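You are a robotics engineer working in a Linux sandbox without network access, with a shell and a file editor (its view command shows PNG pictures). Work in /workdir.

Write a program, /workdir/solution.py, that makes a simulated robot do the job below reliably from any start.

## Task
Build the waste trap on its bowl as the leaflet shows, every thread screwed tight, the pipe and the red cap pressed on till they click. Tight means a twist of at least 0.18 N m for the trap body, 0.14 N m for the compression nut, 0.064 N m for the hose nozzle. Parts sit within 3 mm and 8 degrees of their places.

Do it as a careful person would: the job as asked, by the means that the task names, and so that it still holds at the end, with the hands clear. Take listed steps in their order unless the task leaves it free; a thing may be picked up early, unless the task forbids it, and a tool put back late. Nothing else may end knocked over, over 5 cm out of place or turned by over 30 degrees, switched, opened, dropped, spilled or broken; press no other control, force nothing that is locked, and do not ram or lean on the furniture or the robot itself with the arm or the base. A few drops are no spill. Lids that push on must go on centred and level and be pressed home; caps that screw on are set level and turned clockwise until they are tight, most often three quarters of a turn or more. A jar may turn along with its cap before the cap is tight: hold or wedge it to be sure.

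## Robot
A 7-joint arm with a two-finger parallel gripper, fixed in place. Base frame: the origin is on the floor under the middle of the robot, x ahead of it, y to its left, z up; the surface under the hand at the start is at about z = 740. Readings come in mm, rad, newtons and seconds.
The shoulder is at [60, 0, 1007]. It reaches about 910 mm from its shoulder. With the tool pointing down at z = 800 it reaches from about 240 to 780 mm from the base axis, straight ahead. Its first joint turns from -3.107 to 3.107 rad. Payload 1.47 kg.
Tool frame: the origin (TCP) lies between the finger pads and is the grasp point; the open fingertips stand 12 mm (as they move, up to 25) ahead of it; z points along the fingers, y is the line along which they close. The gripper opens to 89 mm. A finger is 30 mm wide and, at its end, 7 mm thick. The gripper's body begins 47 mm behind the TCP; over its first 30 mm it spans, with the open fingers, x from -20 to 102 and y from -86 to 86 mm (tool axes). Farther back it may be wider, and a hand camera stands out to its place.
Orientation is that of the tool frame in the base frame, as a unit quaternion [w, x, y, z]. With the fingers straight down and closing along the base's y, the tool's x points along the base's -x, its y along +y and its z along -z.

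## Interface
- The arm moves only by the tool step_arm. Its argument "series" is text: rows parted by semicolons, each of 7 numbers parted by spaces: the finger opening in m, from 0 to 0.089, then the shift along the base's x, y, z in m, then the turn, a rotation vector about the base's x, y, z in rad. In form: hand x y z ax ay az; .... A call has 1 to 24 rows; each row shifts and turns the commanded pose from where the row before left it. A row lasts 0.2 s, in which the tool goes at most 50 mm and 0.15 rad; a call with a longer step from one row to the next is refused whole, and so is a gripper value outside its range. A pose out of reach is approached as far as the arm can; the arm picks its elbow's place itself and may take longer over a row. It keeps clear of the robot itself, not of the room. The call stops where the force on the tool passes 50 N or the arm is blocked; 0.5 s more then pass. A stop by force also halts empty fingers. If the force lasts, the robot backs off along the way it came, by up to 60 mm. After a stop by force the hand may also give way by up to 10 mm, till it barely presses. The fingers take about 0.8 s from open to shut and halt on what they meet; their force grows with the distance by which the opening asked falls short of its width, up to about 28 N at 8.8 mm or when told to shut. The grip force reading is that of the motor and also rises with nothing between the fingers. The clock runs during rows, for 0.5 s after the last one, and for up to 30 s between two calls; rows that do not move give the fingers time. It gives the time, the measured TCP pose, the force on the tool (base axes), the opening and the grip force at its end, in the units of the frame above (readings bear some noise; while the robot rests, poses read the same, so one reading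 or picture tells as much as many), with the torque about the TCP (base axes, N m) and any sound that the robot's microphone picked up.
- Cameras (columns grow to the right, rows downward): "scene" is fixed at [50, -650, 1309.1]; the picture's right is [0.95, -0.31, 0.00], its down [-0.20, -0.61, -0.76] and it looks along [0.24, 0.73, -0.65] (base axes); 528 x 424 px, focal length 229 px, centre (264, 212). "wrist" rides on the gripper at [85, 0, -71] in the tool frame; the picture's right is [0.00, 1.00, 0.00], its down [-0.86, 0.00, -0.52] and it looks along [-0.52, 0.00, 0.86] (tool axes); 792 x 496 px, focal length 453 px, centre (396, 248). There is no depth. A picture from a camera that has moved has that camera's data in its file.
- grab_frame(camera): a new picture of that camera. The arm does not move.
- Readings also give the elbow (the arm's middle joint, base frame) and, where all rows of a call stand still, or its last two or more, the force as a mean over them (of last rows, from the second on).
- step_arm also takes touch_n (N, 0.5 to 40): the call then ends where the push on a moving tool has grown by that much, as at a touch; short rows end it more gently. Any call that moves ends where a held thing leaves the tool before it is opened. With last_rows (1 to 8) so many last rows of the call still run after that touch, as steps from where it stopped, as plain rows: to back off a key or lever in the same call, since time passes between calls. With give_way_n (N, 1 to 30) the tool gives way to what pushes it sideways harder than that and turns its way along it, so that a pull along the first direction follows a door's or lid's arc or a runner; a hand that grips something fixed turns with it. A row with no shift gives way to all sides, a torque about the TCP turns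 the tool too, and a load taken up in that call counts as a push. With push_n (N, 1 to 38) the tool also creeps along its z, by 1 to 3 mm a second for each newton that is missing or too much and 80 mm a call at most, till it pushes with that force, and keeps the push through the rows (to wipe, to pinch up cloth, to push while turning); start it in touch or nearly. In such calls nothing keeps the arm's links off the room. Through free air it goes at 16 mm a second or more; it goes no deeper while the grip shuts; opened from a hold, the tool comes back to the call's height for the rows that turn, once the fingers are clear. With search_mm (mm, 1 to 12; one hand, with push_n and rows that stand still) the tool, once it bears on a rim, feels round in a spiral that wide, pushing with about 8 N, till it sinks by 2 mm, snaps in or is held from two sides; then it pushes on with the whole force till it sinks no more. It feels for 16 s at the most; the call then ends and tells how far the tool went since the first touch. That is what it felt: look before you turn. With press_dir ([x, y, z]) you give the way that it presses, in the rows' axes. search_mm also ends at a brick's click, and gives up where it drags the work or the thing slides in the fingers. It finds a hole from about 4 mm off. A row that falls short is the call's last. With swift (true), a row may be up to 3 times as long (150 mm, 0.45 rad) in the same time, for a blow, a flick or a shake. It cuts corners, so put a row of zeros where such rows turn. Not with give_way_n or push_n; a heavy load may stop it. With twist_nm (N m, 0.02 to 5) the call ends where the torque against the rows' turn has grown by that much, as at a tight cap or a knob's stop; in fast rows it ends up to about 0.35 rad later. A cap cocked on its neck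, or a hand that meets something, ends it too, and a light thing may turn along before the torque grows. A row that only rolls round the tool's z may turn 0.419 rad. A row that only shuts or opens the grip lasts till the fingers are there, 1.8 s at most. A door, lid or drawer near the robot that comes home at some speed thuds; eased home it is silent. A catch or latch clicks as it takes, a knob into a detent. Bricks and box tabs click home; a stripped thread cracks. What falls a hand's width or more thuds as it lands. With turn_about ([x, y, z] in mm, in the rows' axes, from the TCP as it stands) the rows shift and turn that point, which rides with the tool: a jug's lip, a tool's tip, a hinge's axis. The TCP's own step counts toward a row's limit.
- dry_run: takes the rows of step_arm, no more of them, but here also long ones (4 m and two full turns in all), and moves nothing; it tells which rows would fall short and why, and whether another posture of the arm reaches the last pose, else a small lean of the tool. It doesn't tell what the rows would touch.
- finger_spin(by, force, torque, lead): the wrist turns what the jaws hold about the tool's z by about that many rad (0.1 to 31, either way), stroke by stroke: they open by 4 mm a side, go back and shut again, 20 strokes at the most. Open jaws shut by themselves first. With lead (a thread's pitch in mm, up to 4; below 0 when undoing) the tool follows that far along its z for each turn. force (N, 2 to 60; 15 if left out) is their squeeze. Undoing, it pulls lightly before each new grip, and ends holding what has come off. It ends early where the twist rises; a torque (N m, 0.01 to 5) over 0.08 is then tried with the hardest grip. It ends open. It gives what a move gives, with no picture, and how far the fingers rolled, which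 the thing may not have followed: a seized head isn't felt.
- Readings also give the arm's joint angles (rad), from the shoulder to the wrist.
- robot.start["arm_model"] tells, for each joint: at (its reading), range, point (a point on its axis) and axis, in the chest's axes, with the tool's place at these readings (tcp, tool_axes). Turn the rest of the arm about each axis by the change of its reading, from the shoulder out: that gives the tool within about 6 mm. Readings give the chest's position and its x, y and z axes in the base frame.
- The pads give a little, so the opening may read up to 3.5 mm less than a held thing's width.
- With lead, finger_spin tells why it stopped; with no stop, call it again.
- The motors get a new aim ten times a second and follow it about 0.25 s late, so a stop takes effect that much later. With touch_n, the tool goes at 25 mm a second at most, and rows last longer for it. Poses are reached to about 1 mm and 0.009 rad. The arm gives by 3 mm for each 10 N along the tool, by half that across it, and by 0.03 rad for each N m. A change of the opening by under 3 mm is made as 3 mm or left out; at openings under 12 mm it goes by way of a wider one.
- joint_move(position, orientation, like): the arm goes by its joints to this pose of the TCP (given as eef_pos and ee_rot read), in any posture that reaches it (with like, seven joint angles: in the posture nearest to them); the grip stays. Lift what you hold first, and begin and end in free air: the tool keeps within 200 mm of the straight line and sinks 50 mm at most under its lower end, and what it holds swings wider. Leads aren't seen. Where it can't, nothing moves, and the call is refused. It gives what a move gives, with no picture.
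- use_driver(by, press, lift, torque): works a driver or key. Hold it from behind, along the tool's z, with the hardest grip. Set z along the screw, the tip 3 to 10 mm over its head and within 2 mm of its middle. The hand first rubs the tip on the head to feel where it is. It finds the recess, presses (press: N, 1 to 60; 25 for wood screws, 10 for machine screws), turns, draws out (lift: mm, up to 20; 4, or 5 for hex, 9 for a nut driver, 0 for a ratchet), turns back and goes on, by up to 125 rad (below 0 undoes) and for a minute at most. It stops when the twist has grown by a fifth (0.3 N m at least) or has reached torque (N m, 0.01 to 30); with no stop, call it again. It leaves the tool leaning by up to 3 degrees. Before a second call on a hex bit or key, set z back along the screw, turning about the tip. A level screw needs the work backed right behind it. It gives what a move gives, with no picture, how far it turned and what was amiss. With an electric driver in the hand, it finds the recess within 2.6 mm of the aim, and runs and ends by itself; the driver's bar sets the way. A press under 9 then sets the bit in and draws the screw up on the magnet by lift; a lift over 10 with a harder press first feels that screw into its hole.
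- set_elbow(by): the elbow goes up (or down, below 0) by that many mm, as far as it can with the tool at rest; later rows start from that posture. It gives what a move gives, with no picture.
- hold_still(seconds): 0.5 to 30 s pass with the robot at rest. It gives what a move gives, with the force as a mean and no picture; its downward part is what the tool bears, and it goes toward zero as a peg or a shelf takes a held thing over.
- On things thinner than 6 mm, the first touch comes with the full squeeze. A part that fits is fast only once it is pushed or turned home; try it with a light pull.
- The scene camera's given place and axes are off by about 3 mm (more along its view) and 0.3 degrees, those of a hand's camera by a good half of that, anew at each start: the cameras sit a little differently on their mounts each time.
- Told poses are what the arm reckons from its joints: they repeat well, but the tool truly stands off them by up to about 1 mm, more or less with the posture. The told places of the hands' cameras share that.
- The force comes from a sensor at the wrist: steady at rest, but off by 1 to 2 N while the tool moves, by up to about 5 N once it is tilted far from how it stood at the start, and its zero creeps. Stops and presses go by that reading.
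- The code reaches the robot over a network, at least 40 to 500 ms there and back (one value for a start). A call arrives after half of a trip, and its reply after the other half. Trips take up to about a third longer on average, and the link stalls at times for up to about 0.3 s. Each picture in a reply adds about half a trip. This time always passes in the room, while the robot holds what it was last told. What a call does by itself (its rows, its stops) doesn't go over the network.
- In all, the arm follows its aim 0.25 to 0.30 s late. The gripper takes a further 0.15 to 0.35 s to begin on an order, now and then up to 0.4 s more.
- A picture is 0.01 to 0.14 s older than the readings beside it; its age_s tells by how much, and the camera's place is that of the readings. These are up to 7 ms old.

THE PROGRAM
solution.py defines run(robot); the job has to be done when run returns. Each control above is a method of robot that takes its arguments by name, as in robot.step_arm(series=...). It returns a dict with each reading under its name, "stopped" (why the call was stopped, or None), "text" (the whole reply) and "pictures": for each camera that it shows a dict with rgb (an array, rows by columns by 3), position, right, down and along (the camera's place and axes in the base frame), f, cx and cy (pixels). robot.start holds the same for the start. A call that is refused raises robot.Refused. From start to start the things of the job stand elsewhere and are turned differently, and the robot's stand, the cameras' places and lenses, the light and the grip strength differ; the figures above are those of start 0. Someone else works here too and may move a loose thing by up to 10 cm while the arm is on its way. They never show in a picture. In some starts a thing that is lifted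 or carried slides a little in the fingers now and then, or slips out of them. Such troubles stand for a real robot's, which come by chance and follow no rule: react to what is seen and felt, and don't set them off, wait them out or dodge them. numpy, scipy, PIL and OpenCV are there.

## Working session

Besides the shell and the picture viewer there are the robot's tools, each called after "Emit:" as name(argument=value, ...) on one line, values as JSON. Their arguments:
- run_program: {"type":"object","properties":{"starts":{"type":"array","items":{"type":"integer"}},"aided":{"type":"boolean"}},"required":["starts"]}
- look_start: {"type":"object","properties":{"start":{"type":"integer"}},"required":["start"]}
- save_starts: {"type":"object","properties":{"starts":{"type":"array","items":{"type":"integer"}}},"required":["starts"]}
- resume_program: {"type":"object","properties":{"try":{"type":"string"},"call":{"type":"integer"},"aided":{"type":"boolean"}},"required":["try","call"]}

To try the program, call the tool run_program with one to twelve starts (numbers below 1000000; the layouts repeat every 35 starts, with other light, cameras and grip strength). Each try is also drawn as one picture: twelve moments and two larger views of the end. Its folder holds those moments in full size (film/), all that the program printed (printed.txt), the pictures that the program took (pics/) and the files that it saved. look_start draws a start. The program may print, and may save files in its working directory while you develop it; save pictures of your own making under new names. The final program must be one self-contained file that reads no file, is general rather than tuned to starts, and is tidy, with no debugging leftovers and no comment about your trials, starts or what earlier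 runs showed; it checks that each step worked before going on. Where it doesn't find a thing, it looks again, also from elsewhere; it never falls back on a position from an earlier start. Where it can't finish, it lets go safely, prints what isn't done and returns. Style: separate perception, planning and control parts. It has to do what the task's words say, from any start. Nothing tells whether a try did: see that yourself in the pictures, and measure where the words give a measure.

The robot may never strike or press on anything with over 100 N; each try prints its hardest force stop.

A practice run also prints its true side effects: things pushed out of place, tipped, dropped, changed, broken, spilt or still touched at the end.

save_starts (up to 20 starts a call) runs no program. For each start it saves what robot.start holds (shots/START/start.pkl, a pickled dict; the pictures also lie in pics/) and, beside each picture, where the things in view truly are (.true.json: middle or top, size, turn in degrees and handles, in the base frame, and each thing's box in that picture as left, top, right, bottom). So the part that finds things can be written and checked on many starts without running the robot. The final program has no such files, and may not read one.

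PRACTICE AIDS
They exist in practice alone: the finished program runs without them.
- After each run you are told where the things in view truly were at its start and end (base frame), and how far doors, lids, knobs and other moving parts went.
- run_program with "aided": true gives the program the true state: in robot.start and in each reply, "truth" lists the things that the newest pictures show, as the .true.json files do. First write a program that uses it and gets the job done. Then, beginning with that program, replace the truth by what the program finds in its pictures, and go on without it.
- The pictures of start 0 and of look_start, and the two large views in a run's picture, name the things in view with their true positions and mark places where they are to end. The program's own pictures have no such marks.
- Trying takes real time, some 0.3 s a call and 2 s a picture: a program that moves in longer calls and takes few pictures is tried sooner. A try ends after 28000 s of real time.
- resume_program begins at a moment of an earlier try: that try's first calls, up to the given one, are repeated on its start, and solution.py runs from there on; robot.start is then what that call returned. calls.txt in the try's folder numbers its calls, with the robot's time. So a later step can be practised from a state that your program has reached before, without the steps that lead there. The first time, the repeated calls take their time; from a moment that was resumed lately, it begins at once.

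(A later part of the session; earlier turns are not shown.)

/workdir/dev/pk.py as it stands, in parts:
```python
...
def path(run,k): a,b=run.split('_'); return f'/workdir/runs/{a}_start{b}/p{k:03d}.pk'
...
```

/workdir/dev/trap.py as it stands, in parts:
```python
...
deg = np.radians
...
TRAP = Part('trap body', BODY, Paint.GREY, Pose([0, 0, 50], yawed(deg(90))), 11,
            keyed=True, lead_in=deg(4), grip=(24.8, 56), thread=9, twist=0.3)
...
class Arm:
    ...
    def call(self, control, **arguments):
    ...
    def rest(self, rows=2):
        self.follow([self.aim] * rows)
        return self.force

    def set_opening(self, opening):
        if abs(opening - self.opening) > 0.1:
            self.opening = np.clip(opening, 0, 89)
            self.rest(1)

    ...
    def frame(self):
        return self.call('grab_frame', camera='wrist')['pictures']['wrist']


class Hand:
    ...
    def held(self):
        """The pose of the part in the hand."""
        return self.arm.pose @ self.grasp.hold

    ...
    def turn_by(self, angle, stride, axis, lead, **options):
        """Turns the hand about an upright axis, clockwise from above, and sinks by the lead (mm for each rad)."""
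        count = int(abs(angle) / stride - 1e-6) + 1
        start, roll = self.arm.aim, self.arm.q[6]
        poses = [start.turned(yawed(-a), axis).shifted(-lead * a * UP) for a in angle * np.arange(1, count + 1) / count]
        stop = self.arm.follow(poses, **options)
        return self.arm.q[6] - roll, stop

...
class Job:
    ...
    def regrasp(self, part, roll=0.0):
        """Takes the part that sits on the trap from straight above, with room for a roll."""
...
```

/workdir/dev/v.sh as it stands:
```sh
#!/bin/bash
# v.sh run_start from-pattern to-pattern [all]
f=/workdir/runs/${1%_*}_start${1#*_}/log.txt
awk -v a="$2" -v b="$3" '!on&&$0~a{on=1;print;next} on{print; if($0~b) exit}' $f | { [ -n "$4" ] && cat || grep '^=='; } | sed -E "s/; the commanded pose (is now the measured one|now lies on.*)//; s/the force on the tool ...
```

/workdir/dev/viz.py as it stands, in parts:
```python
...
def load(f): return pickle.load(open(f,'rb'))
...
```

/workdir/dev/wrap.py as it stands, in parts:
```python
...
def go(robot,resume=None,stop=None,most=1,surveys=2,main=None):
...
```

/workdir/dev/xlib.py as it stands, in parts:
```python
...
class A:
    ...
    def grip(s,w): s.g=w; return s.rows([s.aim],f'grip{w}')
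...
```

```bash
cd /workdir; W=200 dev/v.sh 037_11 '= flat washer' 'END' 1 | tail -44; python3 - <<'E'
import pickle,glob
for f in sorted(glob.glob('/workdir/runs/037_start11/p*.pk'))[-14:]:
    r=pickle.load(open(f,'rb')); d=r['truth']
    print(f[-7:],r['n'],[(k[:9],d[k]['yaw'],r['fresh'][k]) for k in ('trap bowl stand','trap body','inlet pipe','compression nut','hose nozzle')])
E
```

```text
#619 step_22 tn8 p=[384.7 377.5 963.8] tl=0.3 j7=0.04 F=[-0.3 0.2 0.5] w=45.5/40 ff=16.2 
= carry() -> True 
#620 step_1 p=[385. 377.5 964.1] tl=0.2 j7=0.04 F=[-0.3 0.1 0.7] w=45.5/40 ff=16.3 
= read_hold() -> <[0.4 0.5 21.8] t179.6 y-0.3> true@0:[385.0, 377.0, 943.0] t1 y8.0 z[941.0, 946.0]
= track_stand() -> True <[386.1 378. 740.4] t0.0 y93.9>true@0:[385.0, 378.0, 770.0] t0 y94.0 z[740.0, 801.0]
= hover -> <[386.1 378. 910.4] t0.0 y49.1> 
#622 step_6 tn3.5 p=[385.7 377.3 947.3] tl=0.4 j7=0.03 F=[-0.1 -0.1 0.3] w=45.5/40 ff=15.9 
#623 step_12 tn1.5 p=[385.8 377.3 943.4] tl=0.4 j7=0.04 F=[-0.2 0.1 0.9] w=45.5/40 ff=16.3 ['row 6: touch']
= touch_down() -> 1.12 
#624 step_1 p=[385.8 377.3 943.4] tl=0.4 j7=0.04 F=[-0.1 0.1 0.6] w=60.0/60 ff=0.0 
#625 step_3 p=[385.9 377.2 956.2] tl=0.3 j7=0.03 F=[-0.1 -0.7 0.5] w=60.0/60 ff=0.1 
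#626 step_1 p=[386.1 377.6 968.4] tl=0.3 j7=0.03 F=[-0.3 -0.5 0.3] w=60.0/60 ff=0.0 
= press_home(flat washer) #626 t=1112
#627 step_1 p=[386.1 377.7 968.3] tl=0.3 j7=0.04 F=[-0.2 -0.4 0.4] w=18.9/19 ff=0.1 
#628 joint p=[386.1 377.6 969.6] tl=0.1 j7=0.08 F=[-0.2 -0.4 0.2] w=18.9/19 ff=0.1 
#629 step_1 p=[385.9 377.4 969.5] tl=0.1 j7=0.08 F=[0.1 -0.4 0.2] w=18.9/19 ff=0.0 
= track_stand() -> True <[386.2 378. 740.8] t0.0 y93.7>true@0:[385.0, 378.0, 770.0] t0 y94.0 z[740.0, 801.0]
#631 step_9 tn4 p=[385.9 377.5 944.7] tl=0.1 j7=0.08 F=[-0.3 -0.3 0.2] w=18.9/19 ff=0.1 
#632 step_12 tn2 p=[386.1 377.5 938.7] tl=0.1 j7=0.08 F=[-0.4 -0.2 1.2] w=18.9/19 ff=0.1 ['row 9: touch']
= touch_down() -> -1.31 
#633 step_2 p=[386. 377.5 938.7] tl=0.1 j7=0.08 F=[-0.2 -0.4 1.2] w=18.9/19 ff=0.2 
#634 step_1 p=[386.2 377.6 938.7] tl=0.1 j7=0.08 F=[-0.7 -1. 3.6] w=18.9/19 ff=0.0 
#635 step_1 p=[386.1 377.6 938.6] tl=0.1 j7=0.08 F=[-0.7 -1. 6.2] w=18.9/19 ff=0.0 
#636 step_1 p=[386.1 377.5 938.6] tl=0.3 j7=0.08 F=[-0.1 -0.5 8.7] w=18.9/19 ff=0.0 
#637 step_1 p=[386. 377.4 938.6] tl=0.4 j7=0.08 F=[0.1 0.3 11.1] w=18.9/19 ff=0.0 
#638 step_1 p=[386. 377.3 938.6] tl=0.6 j7=0.08 F=[1. 1.7 12.1] w=18.9/19 ff=0.3 
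#639 step_1 p=[386.1 377.5 938.6] tl=0.3 j7=0.08 F=[-0.3 0.2 12.6] w=18.9/19 ff=0.1 
#640 step_1 p=[386.3 377.3 938.5] tl=0.3 j7=0.07 F=[0.5 1.1 13.5] w=18.9/19 ff=0.7 
#641 step_3 p=[386.2 377.1 938.8] tl=0.3 j7=0.07 F=[0.1 -0.1 0.7] w=18.9/19 ff=0.1 
= press() -> 12.3 
#642 step_4 p=[386.4 377.5 950.4] tl=0.2 j7=0.07 F=[-0.1 -0.4 0.4] w=18.9/19 ff=0.1 
#643 step_1 p=[386.3 377.6 968.5] tl=0.2 j7=0.07 F=[0. -0.2 0.1] w=18.9/19 ff=0.0 
= thumb(flat washer 12 [0.8 -0.7 0. ]) -> [12.3 -1.21] 
= inspect(flat washer) #643 t=1133
#644 step_1 p=[386.5 377.7 968.4] tl=0.2 j7=0.07 F=[-0.1 -0.5 0.1] w=88.8/89 ff=0.2 
#645 joint p=[403.7 398.1 1028.5] tl=11.0 j7=0.01 F=[-0.2 -0.3 0.2] w=88.8/89 ff=0.0 
#646 step_1 p=[403.7 398. 1028.6] tl=11.0 j7=0.02 F=[-0.2 -0.3 0.3] w=88.8/89 ff=0.1 
#648 joint p=[378.4 361.2 1030.5] tl=9.1 j7=1.21 F=[-0.3 -0.3 0.5] w=88.8/89 ff=0.0 
#649 step_1 p=[378.5 361.4 1030.6] tl=9.0 j7=1.21 F=[-0.3 -0.5 0.4] w=88.8/89 ff=0.0 
= track_stand() -> True <[386.4 377.7 740. ] t0.0 y95.3>true@0:[385.0, 378.0, 770.0] t0 y94.0 z[740.0, 801.0]
= read_on_trap() -> S(<[386.7 376.8 909.4] t1.5 y95.5> o0.66 s0.68 m0.92) mid[386.8 376.8 911.4] true@0:[386.0, 377.0, 912.0] t0 y8.0 z[910.0, 913.0]
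= inspect -> <[386.7 376.8 909.4] t1.5 y95.5> 
#651 joint p=[378.5 361.4 1030.6] tl=9.0 j7=1.21 F=[-0.4 -0.5 0.4] w=88.8/89 ff=0.0 
= END t=1143 cpu=140
p083.pk 558 [('trap bowl', 94.0, 83), ('trap body', 98.0, 83), ('inlet pip', 94.0, 83), ('compressi', 80.0, 83), ('hose nozz', 120.0, 83)]
p084.pk 561 [('trap bowl', 94.0, 84), ('trap body', 98.0, 84), ('inlet pip', 94.0, 84), ('compressi', 80.0, 84), ('hose nozz', 120.0, 84)]
p085.pk 566 [('trap bowl', 94.0, 85), ('trap body', 98.0, 85), ('inlet pip', 94.0, 85), ('compressi', 80.0, 85), ('hose nozz', 120.0, 85)]
p086.pk 573 [('trap bowl', 94.0, 86), ('trap body', 98.0, 86), ('inlet pip', 94.0, 86), ('compressi', 80.0, 86), ('hose nozz', 120.0, 86)]
p087.pk 593 [('trap bowl', 94.0, 87), ('trap body', 98.0, 87), ('inlet pip', 94.0, 87), ('compressi', 80.0, 87), ('hose nozz', 120.0, 87)]
p088.pk 596 [('trap bowl', 94.0, 88), ('trap body', 98.0, 88), ('inlet pip', 94.0, 88), ('compressi', 80.0, 88), ('hose nozz', 120.0, 88)]
p089.pk 600 [('trap bowl', 94.0, 89), ('trap body', 98.0, 89), ('inlet pip', 94.0, 89), ('compressi', 80.0, 89), ('hose nozz', 120.0, 89)]
p090.pk 605 [('trap bowl', 94.0, 90), ('trap body', 98.0, 90), ('inlet pip', 94.0, 90), ('compressi', 80.0, 90), ('hose nozz', 120.0, 90)]
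p091.pk 611 [('trap bowl', 94.0, 91), ('trap body', 98.0, 91), ('inlet pip', 94.0, 91), ('compressi', 80.0, 91), ('hose nozz', 120.0, 91)]
p092.pk 618 [('trap bowl', 94.0, 92), ('trap body', 98.0, 92), ('inlet pip', 94.0, 92), ('compressi', 80.0, 92), ('hose nozz', 120.0, 92)]
p093.pk 621 [('trap bowl', 94.0, 93), ('trap body', 98.0, 93), ('inlet pip', 94.0, 93), ('compressi', 80.0, 93), ('hose nozz', 120.0, 93)]
p094.pk 630 [('trap bowl', 94.0, 94), ('trap body', 98.0, 94), ('inlet pip', 94.0, 94), ('compressi', 80.0, 94), ('hose nozz', 120.0, 94)]
p095.pk 647 [('trap bowl', 94.0, 95), ('trap body', 101.0, 95), ('inlet pip', 97.0, 95), ('compressi', 83.0, 95), ('hose nozz', 123.0, 95)]
p096.pk 650 [('trap bowl', 94.0, 96), ('trap body', 101.0, 96), ('inlet pip', 97.0, 96), ('compressi', 83.0, 96), ('hose nozz', 123.0, 96)]
```

```bash
cd /workdir; python3 dev/sum.py 037 t | cut -c1-330; grep -n '========' runs/037_start11/log.txt; grep -n '========' runs/037_start14/log.txt; grep -n -B22 -A3 'tighten() -> 0.04' runs/037_start14/log.txt | cut -c1-190 | head -12
cat > solution.py <<'E'
import sys; sys.path.insert(0,'/workdir/dev')
import wrap as dev
from trap import *
def main(job):
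    arm,hand,world=job.arm,job.hand,job.world
    world.perched[TRAP]=world.built.pop(TRAP)
    job.regrasp(TRAP)
    axis=hand.held.p
    def look(tag):
        arm.rest(3); tq=arm.torque[2]; arm.rest(3); arm.frame()
        print(tag,f"j7={np.degrees(arm.q[6]):.1f} T={tq:.2f} {arm.torque[2]:.2f} yaw={dev.S['truth']['trap body']['yaw']} s={dev.S['truth']['trap bowl stand']['yaw']}")
    look('grip')
    for k in range(14): hand.turn_by(-deg(1.2),1,axis,0); look('back')
    for k in range(22): hand.turn_by(deg(1.2),1,axis,0); look('fwd')
    arm.set_opening(60); look('open')
def run(robot): dev.go(robot,resume='/workdir/runs/037_start11/ck2.pk',main=main)
E
```

```text
8 |ring sv h t1 t-0 P13 |body h t-0 T.47 |comp h t-1 t-0 P12 |nut h t-2 T.24 |pipe h t-5 t1 *snap P20 |nozz h t-4 T.12 |cap h tNone t0 *snap P10 |flat h t0 t-1 P13 END t=944 cpu=117
9 |ring sv h t-1 t7 P13 |body h t-0 T.42 |comp h t-1 t-0 P12 |nut put t-2 h t-1 T.03 T.41 |pipe h [344:it has left the finger] h tNone rg t1 P13 [413:it did not click] t2 *snap P25 |nozz h t-2 T.12 |cap h t-9 t0 *snap P22 |flat h t0 t-1 P12 END t=1070 cpu=132
11 |ring sv h t-3 t8 h t-1 t-1 P12 |body put t-0 put t-3 h t-1 T.35 |comp h t-0 t-1 P12 |nut h t-1 T.24 |pipe h tNone t1 *snap P26 |nozz h t-4 T.12 |cap h t-8 t0 *snap P25 |flat h t1 t-1 P12 END t=1143 cpu=140
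12 |ring sv h t-2 t-0 P13 |body h t-2 T.44 |comp h t-1 t-0 P12 |nut h t-2 T.27 |pipe h t-6 rg t1 *snap P14 |nozz h t-3 T.11 |cap h t-3 t-0 *snap P27 |flat h t-1 t-1 P13 END t=1063 cpu=118
13 |ring sv h t-2 t6 P12 |body h t-1 T.51 |comp h t-1 t-0 P14 |nut put t-2 h t-2 T.32 |pipe [332:it is no longer where ] put t-4 h tNone t1 *snap P14 |nozz h t-4 T.13 |cap h t-9 t0 *snap P12 |flat h t0 t-1 P14 END t=1098 cpu=139
14 |ring sv h t-2 t-0 P13 |body h t-1 T.37 |comp h t-1 t-0 P14 |nut h t-1 T.04 T.24 |pipe h tNone t1 *snap P15 |nozz h t-3 T.11 |cap h t-8 t0 *snap P10 |flat h t1 t-1 !503 END t=935 cpu=112
15 |ring sv h t-2 t-1 P12 |body put t-3 h t-1 T.37 |comp h t-1 t-0 P12 |nut h t-1 T.28 |pipe h tNone t1 *snap P12 |nozz h t-4 T.11 |cap h t-7 t-0 *snap P22 |flat h t-0 t-1 P13 END t=938 cpu=125
16 |ring sv h [57:it has left the finger] h t2 t-0 P13 |body put t-4 h t-1 T.47 |comp h *thud [238:it has left the finger] h t-1 t-0 P12 |nut put t-1 h t-1 T.22 |pipe h tNone rg t1 *snap P29 |nozz h t-3 T.11 |cap h *thud [554:it has left the finger] h tNone t0 *snap P19 |flat h t0 t-1 P13 END t=1234 cpu=137
17 |ring sv h t-3 t-0 P13 |body h t-1 T.36 |comp h t-0 t-0 P13 |nut h t-1 T.24 |pipe h tNone t1 *snap P22 |nozz h t-4 T.12 |cap h t-9 t1 *snap P16 |flat h t1 t-1 P13 END t=954 cpu=114
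28 |ring sv h t-2 t-1 P13 |body ABORT END t=304 cpu=120
1:== ======== sealing ring call 0 cpu 0
199:== ======== trap body call 166 cpu 56
359:== ======== compression washer call 294 cpu 93
431:== ======== compression nut call 349 cpu 98
514:== ======== inlet pipe call 414 cpu 106
590:== ======== hose nozzle call 473 cpu 121
673:== ======== red cap call 538 cpu 129
749:== ======== flat washer call 596 cpu 135
1:== ======== sealing ring call 0 cpu 0
108:== ======== trap body call 91 cpu 49
191:== ======== compression washer call 156 cpu 65
263:== ======== compression nut call 211 cpu 71
363:== ======== inlet pipe call 292 cpu 79
433:== ======== hose nozzle call 345 cpu 94
516:== ======== red cap call 410 cpu 101
588:== ======== flat washer call 464 cpu 107
323-#258 step_1  p=[301.3 326.9 876.9] tl=0.1 j7=-2.88 F=[-0.  -0.6  0.5] T=[0.05, -0.01, 0.03] w=56.1/0 ff=27.6 
324-#259 step_24 {'twist_nm': 0.23} p=[300.7 326.9 875.3] tl=0.3 j7=0.49 F=[-0.8 -3.7  1.4] T=[0.09, -0.03, 0.04] w=56.1/0 ff=27.9 
325-#260 step_4 {'twist_nm': 0.23} p=[300.7 327.1 875. ] tl=0.3 j7=1.04 F=[-1.1 -3.7  1.2] T=[0.08, -0.07, 0.05] w=56.1/0 ff=26.9 
326-#261 step_24 {'twist_nm': 0.05} p=[300.8 327.1 874.9] tl=0.4 j7=1.31 F=[-0.4 -1.8  0.3] T=[0.1, -0.04, -0.1] w=56.1/0 ff=27.2 ['stopped in row 13: the torque grew by the amount asked; th
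327-#262 step_1  p=[300.8 327.1 874.9] tl=0.4 j7=1.32 F=[ 0.1 -1.   0.3] T=[0.05, -0.03, 0.19] w=56.1/0 ff=27.6 
328-#263 step_1  p=[300.8 327.1 874.9] tl=0.4 j7=1.34 F=[ 0.2 -0.6  0.8] T=[0.03, -0.01, 0.24] w=56.1/0 ff=27.2 
329-#264 step_1  p=[300.8 327.1 874.9] tl=0.4 j7=1.35 F=[ 0.2 -0.6  0.6] T=[0.04, -0.01, 0.19] w=56.1/0 ff=27.6 
330-#265 step_1  p=[300.8 327.1 874.9] tl=0.4 j7=1.36 F=[ 0.  -0.5  0.5] T=[0.04, -0.01, 0.24] w=56.1/0 ff=27.9 
331-#266 step_1  p=[300.8 327.1 874.9] tl=0.4 j7=1.36 F=[ 0.2 -0.6  0.6] T=[0.06, 0.01, 0.22] w=56.1/0 ff=27.2 
332-#267 step_1  p=[300.8 327.1 874.9] tl=0.4 j7=1.39 F=[-0.4 -0.5  0.5] T=[0.07, -0.05, 0.03] w=56.1/0 ff=27.4 
333-#268 step_1  p=[300.8 327.1 874.9] tl=0.4 j7=1.41 F=[-0.1 -0.5  0.4] T=[0.06, 0.0, 0.05] w=56.1/0 ff=26.4 
334-#269 step_1  p=[300.8 327.1 874.9] tl=0.3 j7=1.44 F=[-0.3 -0.1  0.6] T=[0.02, -0.03, 0.05] w=56.1/0 ff=26.9 
```

Emit:
resume_program(try="037_start11", call=349, aided=true)

```text
start 11: the program ran to its end; ended at 752 s after 158 calls; force stops 0; side effects: none; picture: runs/038_start11/film.png
truly, at the start (base frame, mm): trap bowl stand middle [385.0, 378.0, 770.0], turned 94.0 degrees; sealing ring middle [174.0, 524.0, 768.0], turned -56.0 degrees; compression washer middle [118.0, 607.0, 769.0], turned -56.0 degrees; flat washer middle [634.0, 113.0, 768.0], turned -37.0 degrees; trap body middle [17.0, 704.0, 767.0], turned 32.0 degrees; compression nut middle [192.0, 650.0, 761.0], turned 109.0 degrees; inlet pipe middle [673.0, 252.0, 797.0], turned -36.0 degrees; hose nozzle middle [618.0, 197.0, 769.0], turned 46.0 degrees; blanking cap middle [543.0, 243.0, 758.0], turned 21.0 degrees; trap parts board middle [204.0, 605.0, 754.0], turned -56.0 degrees
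truly, at the end (base frame, mm): trap bowl stand middle [386.0, 378.0, 770.0], turned 94.0 degrees; compression washer middle [386.0, 378.0, 860.0], turned -92.0 degrees; flat washer middle [634.0, 113.0, 768.0], turned -37.0 degrees; trap body middle [373.0, 376.0, 825.0], turned 96.0 degrees; compression nut middle [192.0, 650.0, 761.0], turned 109.0 degrees; inlet pipe middle [673.0, 252.0, 797.0], turned -36.0 degrees; hose nozzle middle [618.0, 197.0, 769.0], turned 46.0 degrees; blanking cap middle [543.0, 243.0, 758.0], turned 21.0 degrees; trap parts board middle [204.0, 605.0, 754.0], turned -56.0 degrees; inlet parts board middle [628.0, 205.0, 759.0], turned -37.0 degrees; trap leaflet middle [580.0, 651.0, 873.0], turned -48.0 degrees
grip j7=20.3 T=0.17 0.21 yaw=100.0 s=94.0
back j7=19.0 T=0.08 -0.04 yaw=102.0 s=94.0
back j7=18.0 T=0.04 0.02 yaw=103.0 s=94.0
back j7=16.9 T=-0.01 0.05 yaw=104.0 s=94.0
back j7=15.4 T=0.05 0.00 yaw=105.0 s=94.0
back j7=14.4 T=0.00 0.04 yaw=106.0 s=94.0
back j7=13.3 T=0.05 -0.01 yaw=107.0 s=94.0
back j7=12.1 T=0.02 0.01 yaw=109.0 s=94.0
back j7=11.0 T=0.03 0.02 yaw=110.0 s=94.0
back j7=9.5 T=0.02 0.01 yaw=111.0 s=94.0
back j7=8.5 T=0.00 -0.02 yaw=112.0 s=94.0
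back j7=7.4 T=0.04 0.05 yaw=113.0 s=94.0
back j7=6.2 T=0.05 0.05 yaw=115.0 s=94.0
back j7=5.0 T=0.04 0.04 yaw=116.0 s=94.0
back j7=3.7 T=0.02 -0.01 yaw=117.0 s=94.0
fwd j7=4.8 T=0.01 0.00 yaw=116.0 s=94.0
fwd j7=5.8 T=0.01 0.01 yaw=115.0 s=94.0
fwd j7=7.3 T=0.04 0.03 yaw=114.0 s=94.0
fwd j7=8.3 T=-0.01 0.02 yaw=113.0 s=94.0
fwd j7=9.7 T=0.02 0.00 yaw=111.0 s=94.0
fwd j7=10.6 T=0.00 0.01 yaw=110.0 s=94.0
fwd j7=11.8 T=0.05 0.00 yaw=109.0 s=94.0
fwd j7=12.9 T=0.02 -0.01 yaw=108.0 s=94.0
fwd j7=14.1 T=-0.01 0.05 yaw=107.0 s=94.0
fwd j7=15.5 T=0.05 -0.01 yaw=105.0 s=94.0
fwd j7=16.4 T=0.00 0.00 yaw=104.0 s=94.0
fwd j7=17.6 T=0.00 0.02 yaw=103.0 s=94.0
fwd j7=18.8 T=-0.02 0.07 yaw=102.0 s=94.0
fwd j7=20.1 T=0.13 0.12 yaw=101.0 s=94.0
fwd j7=21.1 T=0.10 0.20 yaw=99.0 s=94.0
fwd j7=22.1 T=0.24 0.33 yaw=99.0 s=94.0
fwd j7=23.5 T=0.16 0.02 yaw=98.0 s=94.0
fwd j7=24.7 T=0.17 0.29 yaw=97.0 s=94.0
fwd j7=25.8 T=0.44 0.34 yaw=97.0 s=94.0
fwd j7=27.4 T=0.11 0.25 yaw=97.0 s=94.0
fwd j7=28.5 T=0.32 0.15 yaw=97.0 s=94.0
fwd j7=29.4 T=0.25 -0.06 yaw=96.0 s=94.0
open j7=29.5 T=0.03 0.03 yaw=96.0 s=94.0
```

```bash
cd /workdir; grep -l finger_spin runs/*/calls.txt 2>/dev/null | head; grep -n 'step_2 \|step_3 ' runs/038_start11/log.txt | sed -n '60,64p' | cut -c1-200; tail -3 runs/038_start11/calls.txt | cut -c1-200
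```

```text
runs/008_start12/calls.txt
runs/008_start14/calls.txt
runs/016_start8/calls.txt
runs/017_start14/calls.txt
runs/018_start12/calls.txt
runs/019_start14/calls.txt
runs/020_start12/calls.txt
runs/021_start12/calls.txt
runs/022_start14/calls.txt
runs/023_start14/calls.txt
98:#419 step_3  p=[386.2 378.4 869. ] tl=0.1 j7=0.37 F=[ 0.4 -0.2  0.5] T=[0.08, 0.14, 0.2] w=49.7/0 ff=27.2 
100:#422 step_3  p=[386.2 378.4 869. ] tl=0.1 j7=0.38 F=[ 0.6 -0.2  0.4] T=[0.09, 0.06, 0.24] w=49.7/0 ff=28.1 
101:#423 step_3  p=[386.2 378.4 869. ] tl=0.1 j7=0.39 F=[ 0.5 -0.2  0.4] T=[0.05, 0.09, 0.33] w=49.7/0 ff=27.9 
103:#426 step_3  p=[386.2 378.4 869. ] tl=0.1 j7=0.41 F=[ 0.5 -0.1  0.3] T=[-0.26, -0.24, 0.16] w=49.7/0 ff=27.7 
104:#427 step_3  p=[386.2 378.3 869. ] tl=0.1 j7=0.41 F=[0.3 0.1 0.4] T=[-0.45, -0.27, 0.02] w=49.7/0 ff=27.7 
505 750.7 s step_arm
506 751.9 s step_arm
507 752.0 s grab_frame
```

```bash
cd /workdir; cat > solution.py <<'E'
import sys; sys.path.insert(0,'/workdir/dev')
import wrap as dev
from trap import *
def main(job):
    arm,hand,world=job.arm,job.hand,job.world
    world.perched[TRAP]=world.built.pop(TRAP)
    job.regrasp(TRAP)
    axis=hand.held.p
    def look(tag,n=10):
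        T=[]
        for k in range(n): arm.call('hold_still',seconds=0.5); T.append(arm.torque)
        T=np.array(T); arm.frame()
        print(tag,f"j7={np.degrees(arm.q[6]):.1f} Tz={T[:,2].mean():.3f}+-{T[:,2].std():.2f} Txy={T[:,0].mean():.2f},{T[:,1].mean():.2f}+-{T[:,0].std():.2f} F={arm.force} yaw={dev.S['truth']['trap body']['yaw']:.0f} s={dev.S['truth']['trap bowl stand']['yaw']:.0f}")
    look('grip')
    hand.turn_by(-deg(5),0.02,axis,0); look('back')
    for k in range(12): hand.turn_by(deg(1),1,axis,0); look('fwd')
    print([round(arm.call('hold_still',seconds=3)['wrist_torque'][2],2) for k in range(6)])
    arm.set_opening(60); look('open',3); arm.set_opening(0); look('shut')
    for k in range(8): hand.turn_by(-deg(0.8),1,axis,0); look('back')
    arm.set_opening(60); look('open',3)
    for tq in (0.3,0.45):
        r=arm.call('finger_spin',by=1.0,force=60,torque=tq,lead=3); print([l for l in r['text'].splitlines() if l.split(':')[0] not in dev.SKIP]); arm.aim=arm.pose; look('spun',2)
def run(robot): dev.go(robot,resume='/workdir/runs/037_start11/ck2.pk',main=main)
E
```

```text
(no output)
```

Emit:
resume_program(try="037_start11", call=349, aided=true)

```text
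start 11: the program ran to its end; ended at 961 s after 306 calls; force stops 0; side effects: none; picture: runs/039_start11/film.png
truly, at the start (base frame, mm): trap bowl stand middle [385.0, 378.0, 770.0], turned 94.0 degrees; sealing ring middle [174.0, 524.0, 768.0], turned -56.0 degrees; compression washer middle [118.0, 607.0, 769.0], turned -56.0 degrees; flat washer middle [634.0, 113.0, 768.0], turned -37.0 degrees; trap body middle [17.0, 704.0, 767.0], turned 32.0 degrees; compression nut middle [192.0, 650.0, 761.0], turned 109.0 degrees; inlet pipe middle [673.0, 252.0, 797.0], turned -36.0 degrees; hose nozzle middle [618.0, 197.0, 769.0], turned 46.0 degrees; blanking cap middle [543.0, 243.0, 758.0], turned 21.0 degrees; trap parts board middle [204.0, 605.0, 754.0], turned -56.0 degrees
truly, at the end (base frame, mm): trap bowl stand middle [385.0, 378.0, 770.0], turned 92.0 degrees; compression washer middle [385.0, 377.0, 860.0], turned -95.0 degrees; flat washer middle [634.0, 113.0, 768.0], turned -37.0 degrees; trap body middle [372.0, 377.0, 825.0], turned 93.0 degrees; compression nut middle [192.0, 650.0, 761.0], turned 109.0 degrees; inlet pipe middle [673.0, 252.0, 797.0], turned -36.0 degrees; hose nozzle middle [618.0, 197.0, 769.0], turned 46.0 degrees; blanking cap middle [543.0, 243.0, 758.0], turned 21.0 degrees; trap parts board middle [204.0, 605.0, 754.0], turned -56.0 degrees; inlet parts board middle [628.0, 205.0, 759.0], turned -37.0 degrees; trap leaflet middle [580.0, 651.0, 873.0], turned -48.0 degrees
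grip j7=20.2 Tz=0.005+-0.03 Txy=0.04,0.07+-0.08 F=[-2.2  0.6  2.4] yaw=100 s=94
back j7=15.2 Tz=0.000+-0.02 Txy=0.03,0.04+-0.05 F=[-2.2  0.7  2.6] yaw=105 s=94
fwd j7=16.1 Tz=0.021+-0.02 Txy=0.03,0.05+-0.03 F=[-2.3  0.8  2.4] yaw=104 s=94
fwd j7=17.1 Tz=0.012+-0.03 Txy=-0.02,0.01+-0.04 F=[-2.5  1.   2.5] yaw=104 s=94
fwd j7=18.0 Tz=0.012+-0.03 Txy=-0.01,-0.02+-0.03 F=[-2.5  1.   2.7] yaw=103 s=94
fwd j7=18.9 Tz=0.035+-0.03 Txy=-0.01,0.02+-0.06 F=[-2.7  1.1  2.7] yaw=102 s=94
fwd j7=19.8 Tz=0.028+-0.04 Txy=0.01,-0.00+-0.06 F=[-2.6  1.3  3.1] yaw=101 s=94
fwd j7=20.6 Tz=0.081+-0.08 Txy=-0.04,-0.02+-0.08 F=[-2.5  1.3  3. ] yaw=100 s=94
fwd j7=21.6 Tz=0.015+-0.18 Txy=-0.14,-0.07+-0.26 F=[-2.4  1.5  2.7] yaw=99 s=94
fwd j7=22.3 Tz=0.195+-0.05 Txy=-0.07,0.00+-0.05 F=[-2.2  2.2  1.2] yaw=98 s=94
fwd j7=23.5 Tz=0.166+-0.18 Txy=0.07,0.04+-0.26 F=[-2.6  1.9  0.9] yaw=98 s=94
fwd j7=24.3 Tz=0.229+-0.10 Txy=0.06,0.04+-0.13 F=[-2.4  2.1  1. ] yaw=97 s=94
fwd j7=25.2 Tz=0.096+-0.19 Txy=-0.01,-0.01+-0.31 F=[-2.6  2.2  0.8] yaw=97 s=94
fwd j7=26.3 Tz=0.059+-0.20 Txy=0.04,0.02+-0.28 F=[-2.6  2.4  0.5] yaw=98 s=94
[0.2, 0.05, 0.07, -0.01, 0.21, 0.2]
open j7=26.2 Tz=0.027+-0.00 Txy=0.03,0.02+-0.01 F=[ 0.2 -0.2  0.6] yaw=98 s=94
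shut j7=26.2 Tz=0.000+-0.08 Txy=0.04,-0.02+-0.04 F=[-2.2  1.5  0.2] yaw=99 s=94
back j7=25.9 Tz=-0.084+-0.05 Txy=0.28,0.15+-0.04 F=[ 0.1 -0.8  0. ] yaw=99 s=94
back j7=24.8 Tz=-0.035+-0.08 Txy=0.08,0.03+-0.06 F=[-2.4  1.4  0.1] yaw=100 s=94
back j7=24.3 Tz=0.017+-0.06 Txy=0.05,0.01+-0.07 F=[ 0.  -0.1  0.1] yaw=101 s=94
back j7=23.1 Tz=0.011+-0.03 Txy=-0.01,-0.05+-0.05 F=[-2.4  1.6  0.4] yaw=102 s=94
back j7=22.5 Tz=0.025+-0.02 Txy=-0.02,-0.06+-0.04 F=[-2.4  1.6  0.4] yaw=102 s=94
back j7=22.0 Tz=0.035+-0.02 Txy=0.03,-0.00+-0.05 F=[-2.   1.5  0.5] yaw=103 s=94
back j7=20.9 Tz=0.025+-0.02 Txy=0.03,0.02+-0.05 F=[-2.1  1.6  0.4] yaw=104 s=94
back j7=20.4 Tz=0.033+-0.03 Txy=0.07,0.03+-0.04 F=[-1.8  1.3  0.3] yaw=105 s=94
open j7=20.3 Tz=0.023+-0.00 Txy=0.06,-0.02+-0.00 F=[-0.1 -0.3  0.2] yaw=105 s=94
['fingers rolled: 0.017', 'strokes: 2', 'stopped: the twist at the wrist rose to the torque asked for']
spun j7=28.7 Tz=0.030+-0.00 Txy=0.06,0.04+-0.02 F=[ 0.3 -0.2  0.1] yaw=97 s=94
['fingers rolled: 0.017', 'strokes: 2', 'stopped: the twist at the wrist rose to the torque asked for']
spun j7=32.6 Tz=0.025+-0.00 Txy=-0.01,-0.02+-0.01 F=[0.  0.1 0.4] yaw=93 s=92
```

```bash
cd /workdir
cat > /tmp/exp.py <<'E'
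import sys; sys.path.insert(0,'/workdir/dev')
import wrap as dev
from trap import *
def main(job):
    arm,hand,world=job.arm,job.hand,job.world
    part=PART
    world.perched[part]=world.built.pop(part)
    job.regrasp(part)
    axis=hand.held.p
    def look(tag,n=3):
        T=[]
        for k in range(n): arm.call('hold_still',seconds=0.5); T.append(arm.torque)
        T=np.array(T); arm.frame()
        print(tag,f"j7={np.degrees(arm.q[6]):.1f} Tz={T[:,2].mean():.3f}+-{T[:,2].std():.2f} w={arm.width} p={arm.pose.p}",[dev.S['truth'][n]['yaw'] for n in ('trap bowl stand','trap body','compression nut','inlet pipe','hose nozzle')])
    look('grip')
    hand.turn_by(-deg(9),0.02,axis,0); look('back')
    for k in range(11): hand.turn_by(deg(1),1,axis,0); look('fwd')
    hand.turn_by(-deg(12),0.02,axis,0); look('back')
    arm.set_opening(2*part.grip[0]+8); look('open',1)
    for tq in TORQUES:
        t=dev.S['t']; r=arm.call('finger_spin',by=1.0,force=60,torque=tq,lead=3); print(tq,round(dev.S['t']-t),[l[:48] for l in r['text'].splitlines() if l.split(':')[0] not in dev.SKIP]); arm.aim=arm.pose; look('spun',1)
def run(robot): dev.go(robot,resume=CK,main=main)
E
(cat /tmp/exp.py; echo "PART=LOCKNUT; TORQUES=(0.1,0.14,0.2,0.28,0.36,0.45); CK='/workdir/runs/037_start11/ck4.pk'") > solution.py
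```

```text
(no output)
```

Emit:
resume_program(try="037_start11", call=414, aided=true)

```text
start 11: the program ran to its end; ended at 903 s after 97 calls; force stops 0; side effects: none; picture: runs/040_start11/film.png
truly, at the start (base frame, mm): trap bowl stand middle [385.0, 378.0, 770.0], turned 94.0 degrees; sealing ring middle [174.0, 524.0, 768.0], turned -56.0 degrees; compression washer middle [118.0, 607.0, 769.0], turned -56.0 degrees; flat washer middle [634.0, 113.0, 768.0], turned -37.0 degrees; trap body middle [17.0, 704.0, 767.0], turned 32.0 degrees; compression nut middle [192.0, 650.0, 761.0], turned 109.0 degrees; inlet pipe middle [673.0, 252.0, 797.0], turned -36.0 degrees; hose nozzle middle [618.0, 197.0, 769.0], turned 46.0 degrees; blanking cap middle [543.0, 243.0, 758.0], turned 21.0 degrees; trap parts board middle [204.0, 605.0, 754.0], turned -56.0 degrees
truly, at the end (base frame, mm): trap bowl stand middle [384.0, 378.0, 770.0], turned 86.0 degrees; sealing ring middle [384.0, 380.0, 788.0], turned 86.0 degrees; compression washer middle [384.0, 378.0, 860.0], turned -104.0 degrees; flat washer middle [634.0, 113.0, 768.0], turned -37.0 degrees; trap body middle [371.0, 379.0, 825.0], turned 85.0 degrees; compression nut middle [384.0, 378.0, 858.0], turned 63.0 degrees; inlet pipe middle [673.0, 252.0, 797.0], turned -36.0 degrees; hose nozzle middle [618.0, 197.0, 769.0], turned 46.0 degrees; blanking cap middle [543.0, 243.0, 758.0], turned 21.0 degrees; trap parts board middle [204.0, 605.0, 754.0], turned -56.0 degrees; inlet parts board middle [628.0, 205.0, 759.0], turned -37.0 degrees; trap leaflet middle [580.0, 651.0, 873.0], turned -48.0 degrees
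grip j7=4.3 Tz=0.030+-0.00 w=56.8 p=[386.2 378.9 874.2] [94.0, 98.0, 80.0, -36.0, 46.0]
back j7=-4.7 Tz=0.000+-0.00 w=56.8 p=[386.2 379.2 874.4] [94.0, 107.0, 89.0, -36.0, 46.0]
fwd j7=-3.8 Tz=0.050+-0.00 w=56.8 p=[386.2 379.2 874.4] [94.0, 106.0, 88.0, -36.0, 46.0]
fwd j7=-2.9 Tz=0.040+-0.00 w=56.8 p=[386.2 379.1 874.4] [94.0, 105.0, 88.0, -36.0, 46.0]
fwd j7=-2.1 Tz=0.050+-0.00 w=56.8 p=[386.2 379.1 874.4] [94.0, 104.0, 87.0, -36.0, 46.0]
fwd j7=-1.2 Tz=0.050+-0.00 w=56.8 p=[386.2 379.1 874.4] [94.0, 104.0, 86.0, -36.0, 46.0]
fwd j7=0.0 Tz=0.010+-0.00 w=56.8 p=[386.3 379.2 874.3] [94.0, 103.0, 85.0, -36.0, 46.0]
fwd j7=0.9 Tz=0.050+-0.00 w=56.8 p=[386.3 379.2 874.3] [94.0, 102.0, 84.0, -36.0, 46.0]
fwd j7=1.9 Tz=0.070+-0.01 w=56.8 p=[386.3 379.2 874.3] [94.0, 101.0, 83.0, -36.0, 46.0]
fwd j7=2.9 Tz=0.083+-0.01 w=56.8 p=[386.3 379.2 874.3] [94.0, 100.0, 82.0, -36.0, 46.0]
fwd j7=3.8 Tz=0.110+-0.02 w=56.8 p=[386.4 379.1 874.3] [94.0, 99.0, 81.0, -36.0, 46.0]
fwd j7=4.7 Tz=0.133+-0.02 w=56.8 p=[386.4 379.1 874.3] [94.0, 98.0, 80.0, -36.0, 46.0]
fwd j7=5.8 Tz=0.167+-0.02 w=56.8 p=[386.4 379.1 874.3] [94.0, 98.0, 79.0, -36.0, 46.0]
back j7=-5.6 Tz=0.000+-0.00 w=56.8 p=[386.2 379.3 874.4] [94.0, 109.0, 90.0, -36.0, 46.0]
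open j7=-5.9 Tz=0.030+-0.00 w=64.9 p=[387.  378.6 873.4] [94.0, 110.0, 91.0, -36.0, 46.0]
0.1 14 ['fingers rolled: 0.175', 'strokes: 2', 'stopped: the twist at the wrist rose to the torq']
spun j7=5.5 Tz=0.020+-0.00 w=70.8 p=[386.3 379.  873.9] [94.0, 102.0, 78.0, -36.0, 46.0]
0.14 14 ['fingers rolled: 0.017', 'strokes: 2', 'stopped: the twist at the wrist rose to the torq']
spun j7=8.1 Tz=0.020+-0.00 w=71.3 p=[386.4 378.9 874.2] [94.0, 96.0, 74.0, -36.0, 46.0]
0.2 13 ['fingers rolled: 0.017', 'strokes: 2', 'stopped: the twist at the wrist rose to the torq']
spun j7=9.8 Tz=0.030+-0.00 w=70.8 p=[386.5 379.  874.4] [94.0, 95.0, 73.0, -36.0, 46.0]
0.28 14 ['fingers rolled: 0.017', 'strokes: 2', 'stopped: the twist at the wrist rose to the torq']
spun j7=17.8 Tz=0.020+-0.00 w=71.3 p=[386.7 378.7 874.4] [94.0, 95.0, 72.0, -36.0, 46.0]
0.36 14 ['fingers rolled: 0.017', 'strokes: 2', 'stopped: the twist at the wrist rose to the torq']
spun j7=26.5 Tz=0.020+-0.00 w=70.4 p=[386.6 378.7 874.5] [91.0, 91.0, 68.0, -36.0, 46.0]
0.45 14 ['fingers rolled: 0.017', 'strokes: 2', 'stopped: the twist at the wrist rose to the torq']
spun j7=35.1 Tz=0.020+-0.00 w=68.8 p=[385.8 378.7 873.6] [86.0, 85.0, 63.0, -36.0, 46.0]
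```

```bash
cd /workdir; (cat /tmp/exp.py; echo "PART=SPOUT; TORQUES=(0.064,0.09,0.12,0.16,0.22,0.3); CK='/workdir/runs/037_start11/ck6.pk'") > solution.py
```

```text
(no output)
```

Emit:
resume_program(try="037_start11", call=538, aided=true)

```text
start 11: the program ran to its end; ended at 982 s after 10 calls; force stops 0; side effects: none; picture: runs/041_start11/film.png
truly, at the start (base frame, mm): trap bowl stand middle [385.0, 378.0, 770.0], turned 94.0 degrees; sealing ring middle [174.0, 524.0, 768.0], turned -56.0 degrees; compression washer middle [118.0, 607.0, 769.0], turned -56.0 degrees; flat washer middle [634.0, 113.0, 768.0], turned -37.0 degrees; trap body middle [17.0, 704.0, 767.0], turned 32.0 degrees; compression nut middle [192.0, 650.0, 761.0], turned 109.0 degrees; inlet pipe middle [673.0, 252.0, 797.0], turned -36.0 degrees; hose nozzle middle [618.0, 197.0, 769.0], turned 46.0 degrees; blanking cap middle [543.0, 243.0, 758.0], turned 21.0 degrees; trap parts board middle [204.0, 605.0, 754.0], turned -56.0 degrees
truly, at the end (base frame, mm): trap bowl stand middle [385.0, 378.0, 770.0], turned 94.0 degrees; compression washer middle [386.0, 378.0, 860.0], turned -91.0 degrees; flat washer middle [634.0, 113.0, 768.0], turned -37.0 degrees; trap body middle [373.0, 376.0, 825.0], turned 98.0 degrees; compression nut middle [385.0, 378.0, 858.0], turned 80.0 degrees; inlet pipe middle [497.0, 345.0, 763.0], turned -25.0 degrees; hose nozzle middle [391.0, 311.0, 769.0], turned -94.0 degrees; blanking cap middle [542.0, 243.0, 758.0], turned 21.0 degrees; inlet parts board middle [627.0, 205.0, 759.0], turned -37.0 degrees; trap leaflet middle [580.0, 651.0, 873.0], turned -48.0 degrees; trap parts board middle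 [204.0, 605.0, 754.0], turned -56.0 degrees
CRASH
```

```bash
cd /workdir; grep -A12 CRASH runs/041_start11/log.txt | tail -2 | cut -c1-200; grep '========' runs/037_start8/log.txt | tail -2; (cat /tmp/exp.py; echo "PART=SPOUT; TORQUES=(0.064,0.09,0.12,0.16,0.22,0.3); CK='/workdir/runs/037_start8/ck6.pk'") | sed 's/hand.turn_by(-deg(12),0.02,axis,0); look(.back.)/pass/' > solution.py
```

```text
    hand.close_on(grasp, Pose(seen.p, yawed(seen.yaw if part.keyed else (world.stand @ pose).yaw)))
    ~~~~~~~~~~~~~^^^^^^^^^^^^^^^^^^^^^^^^^^^^^^^^^^^^^^^^^^^^^^^^^^^^^^^^^^^^^^^^^^^^^^^^^^^^^^^^^^
== ======== red cap call 411 cpu 106
== ======== flat washer call 464 cpu 112
```

Emit:
resume_program(try="037_start8", call=411, aided=true)

```text
start 8: the program ran to its end; ended at 933 s after 92 calls; force stops 0; side effects: none; picture: runs/042_start8/film.png
truly, at the start (base frame, mm): trap bowl stand middle [358.0, 354.0, 770.0], turned 7.0 degrees; sealing ring middle [162.0, 489.0, 768.0], turned -41.0 degrees; compression washer middle [87.0, 555.0, 769.0], turned -41.0 degrees; flat washer middle [520.0, 72.0, 768.0], turned -49.0 degrees; trap body middle [298.0, 614.0, 787.0], turned 60.0 degrees; compression nut middle [121.0, 666.0, 761.0], turned -167.0 degrees; inlet pipe middle [587.0, 200.0, 797.0], turned -49.0 degrees; hose nozzle middle [609.0, 84.0, 769.0], turned -46.0 degrees; blanking cap middle [553.0, 325.0, 758.0], turned -112.0 degrees; trap leaflet middle [567.0, 585.0, 873.0], turned -49.0 degrees; inlet parts board middle [533.0, 164.0, 759.0], turned -49.0 degrees
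truly, at the end (base frame, mm): trap bowl stand middle [357.0, 354.0, 770.0], turned 7.0 degrees; compression washer middle [357.0, 354.0, 860.0], turned -75.0 degrees; trap body middle [355.0, 367.0, 825.0], turned 9.0 degrees; compression nut middle [357.0, 354.0, 858.0], turned 162.0 degrees; inlet pipe middle [333.0, 353.0, 875.0], turned 4.0 degrees; hose nozzle middle [291.0, 350.0, 908.0], turned -4.0 degrees; trap parts board middle [171.0, 575.0, 754.0], turned -41.0 degrees; inlet parts board middle [533.0, 164.0, 759.0], turned -49.0 degrees; trap leaflet middle [567.0, 585.0, 873.0], turned -49.0 degrees
grip j7=40.4 Tz=0.070+-0.00 w=28.6 p=[292.9 349.4 920.6] [7.0, 10.0, 164.0, 5.0, 5.0]
back j7=32.0 Tz=-0.013+-0.00 w=28.6 p=[292.9 349.6 920.6] [7.0, 10.0, 164.0, 5.0, 13.0]
fwd j7=32.4 Tz=0.080+-0.00 w=28.6 p=[292.9 349.6 920.6] [7.0, 10.0, 164.0, 5.0, 12.0]
fwd j7=33.5 Tz=0.087+-0.00 w=28.6 p=[292.9 349.6 920.6] [7.0, 10.0, 164.0, 5.0, 11.0]
fwd j7=34.3 Tz=0.097+-0.00 w=28.6 p=[292.9 349.7 920.6] [7.0, 10.0, 164.0, 5.0, 10.0]
fwd j7=35.5 Tz=0.103+-0.00 w=28.6 p=[292.9 349.7 920.6] [7.0, 10.0, 164.0, 5.0, 9.0]
fwd j7=36.3 Tz=0.103+-0.00 w=28.6 p=[292.9 349.8 920.6] [7.0, 10.0, 163.0, 5.0, 8.0]
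fwd j7=37.4 Tz=0.113+-0.00 w=28.6 p=[292.9 349.8 920.6] [7.0, 10.0, 163.0, 4.0, 7.0]
fwd j7=38.3 Tz=0.107+-0.00 w=28.6 p=[292.9 349.9 920.6] [7.0, 10.0, 163.0, 4.0, 7.0]
fwd j7=39.4 Tz=0.113+-0.00 w=28.6 p=[292.8 349.9 920.6] [7.0, 10.0, 163.0, 4.0, 5.0]
fwd j7=40.2 Tz=0.123+-0.00 w=28.6 p=[292.7 349.7 920.3] [7.0, 9.0, 163.0, 4.0, 5.0]
fwd j7=41.4 Tz=0.133+-0.00 w=28.6 p=[292.7 349.7 920.3] [7.0, 9.0, 163.0, 4.0, 3.0]
fwd j7=42.3 Tz=0.130+-0.00 w=28.6 p=[292.7 349.6 920.3] [7.0, 9.0, 163.0, 4.0, 2.0]
open j7=42.2 Tz=0.040+-0.00 w=36.7 p=[292.6 349.3 920. ] [7.0, 9.0, 163.0, 4.0, 2.0]
0.064 14 ['fingers rolled: 0.035', 'strokes: 2', 'stopped: the twist at the wrist rose to the torq']
spun j7=49.8 Tz=0.050+-0.00 w=43.5 p=[292.4 349.8 920.1] [7.0, 9.0, 163.0, 4.0, -7.0]
0.09 14 ['fingers rolled: 0.0', 'strokes: 2', 'stopped: the twist at the wrist rose to the torq']
spun j7=52.5 Tz=0.040+-0.00 w=42.8 p=[292.4 350.1 920.4] [7.0, 9.0, 163.0, 4.0, -5.0]
0.12 14 ['fingers rolled: 0.017', 'strokes: 2', 'stopped: the twist at the wrist rose to the torq']
spun j7=58.9 Tz=0.030+-0.00 w=43.2 p=[292.3 350.  920.4] [7.0, 9.0, 163.0, 4.0, -5.0]
0.16 14 ['fingers rolled: 0.017', 'strokes: 2', 'stopped: the twist at the wrist rose to the torq']
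spun j7=66.2 Tz=0.050+-0.00 w=43.9 p=[292.  350.1 920.4] [7.0, 9.0, 163.0, 4.0, -5.0]
0.22 14 ['fingers rolled: 0.035', 'strokes: 2', 'stopped: the twist at the wrist rose to the torq']
spun j7=77.7 Tz=0.050+-0.00 w=43.5 p=[292.  350.  920.6] [7.0, 9.0, 163.0, 4.0, -4.0]
0.3 14 ['fingers rolled: 0.122', 'strokes: 2', 'stopped: the twist at the wrist rose to the torq']
spun j7=88.5 Tz=0.040+-0.00 w=43.2 p=[292.4 349.3 920.8] [7.0, 9.0, 162.0, 4.0, -4.0]
```

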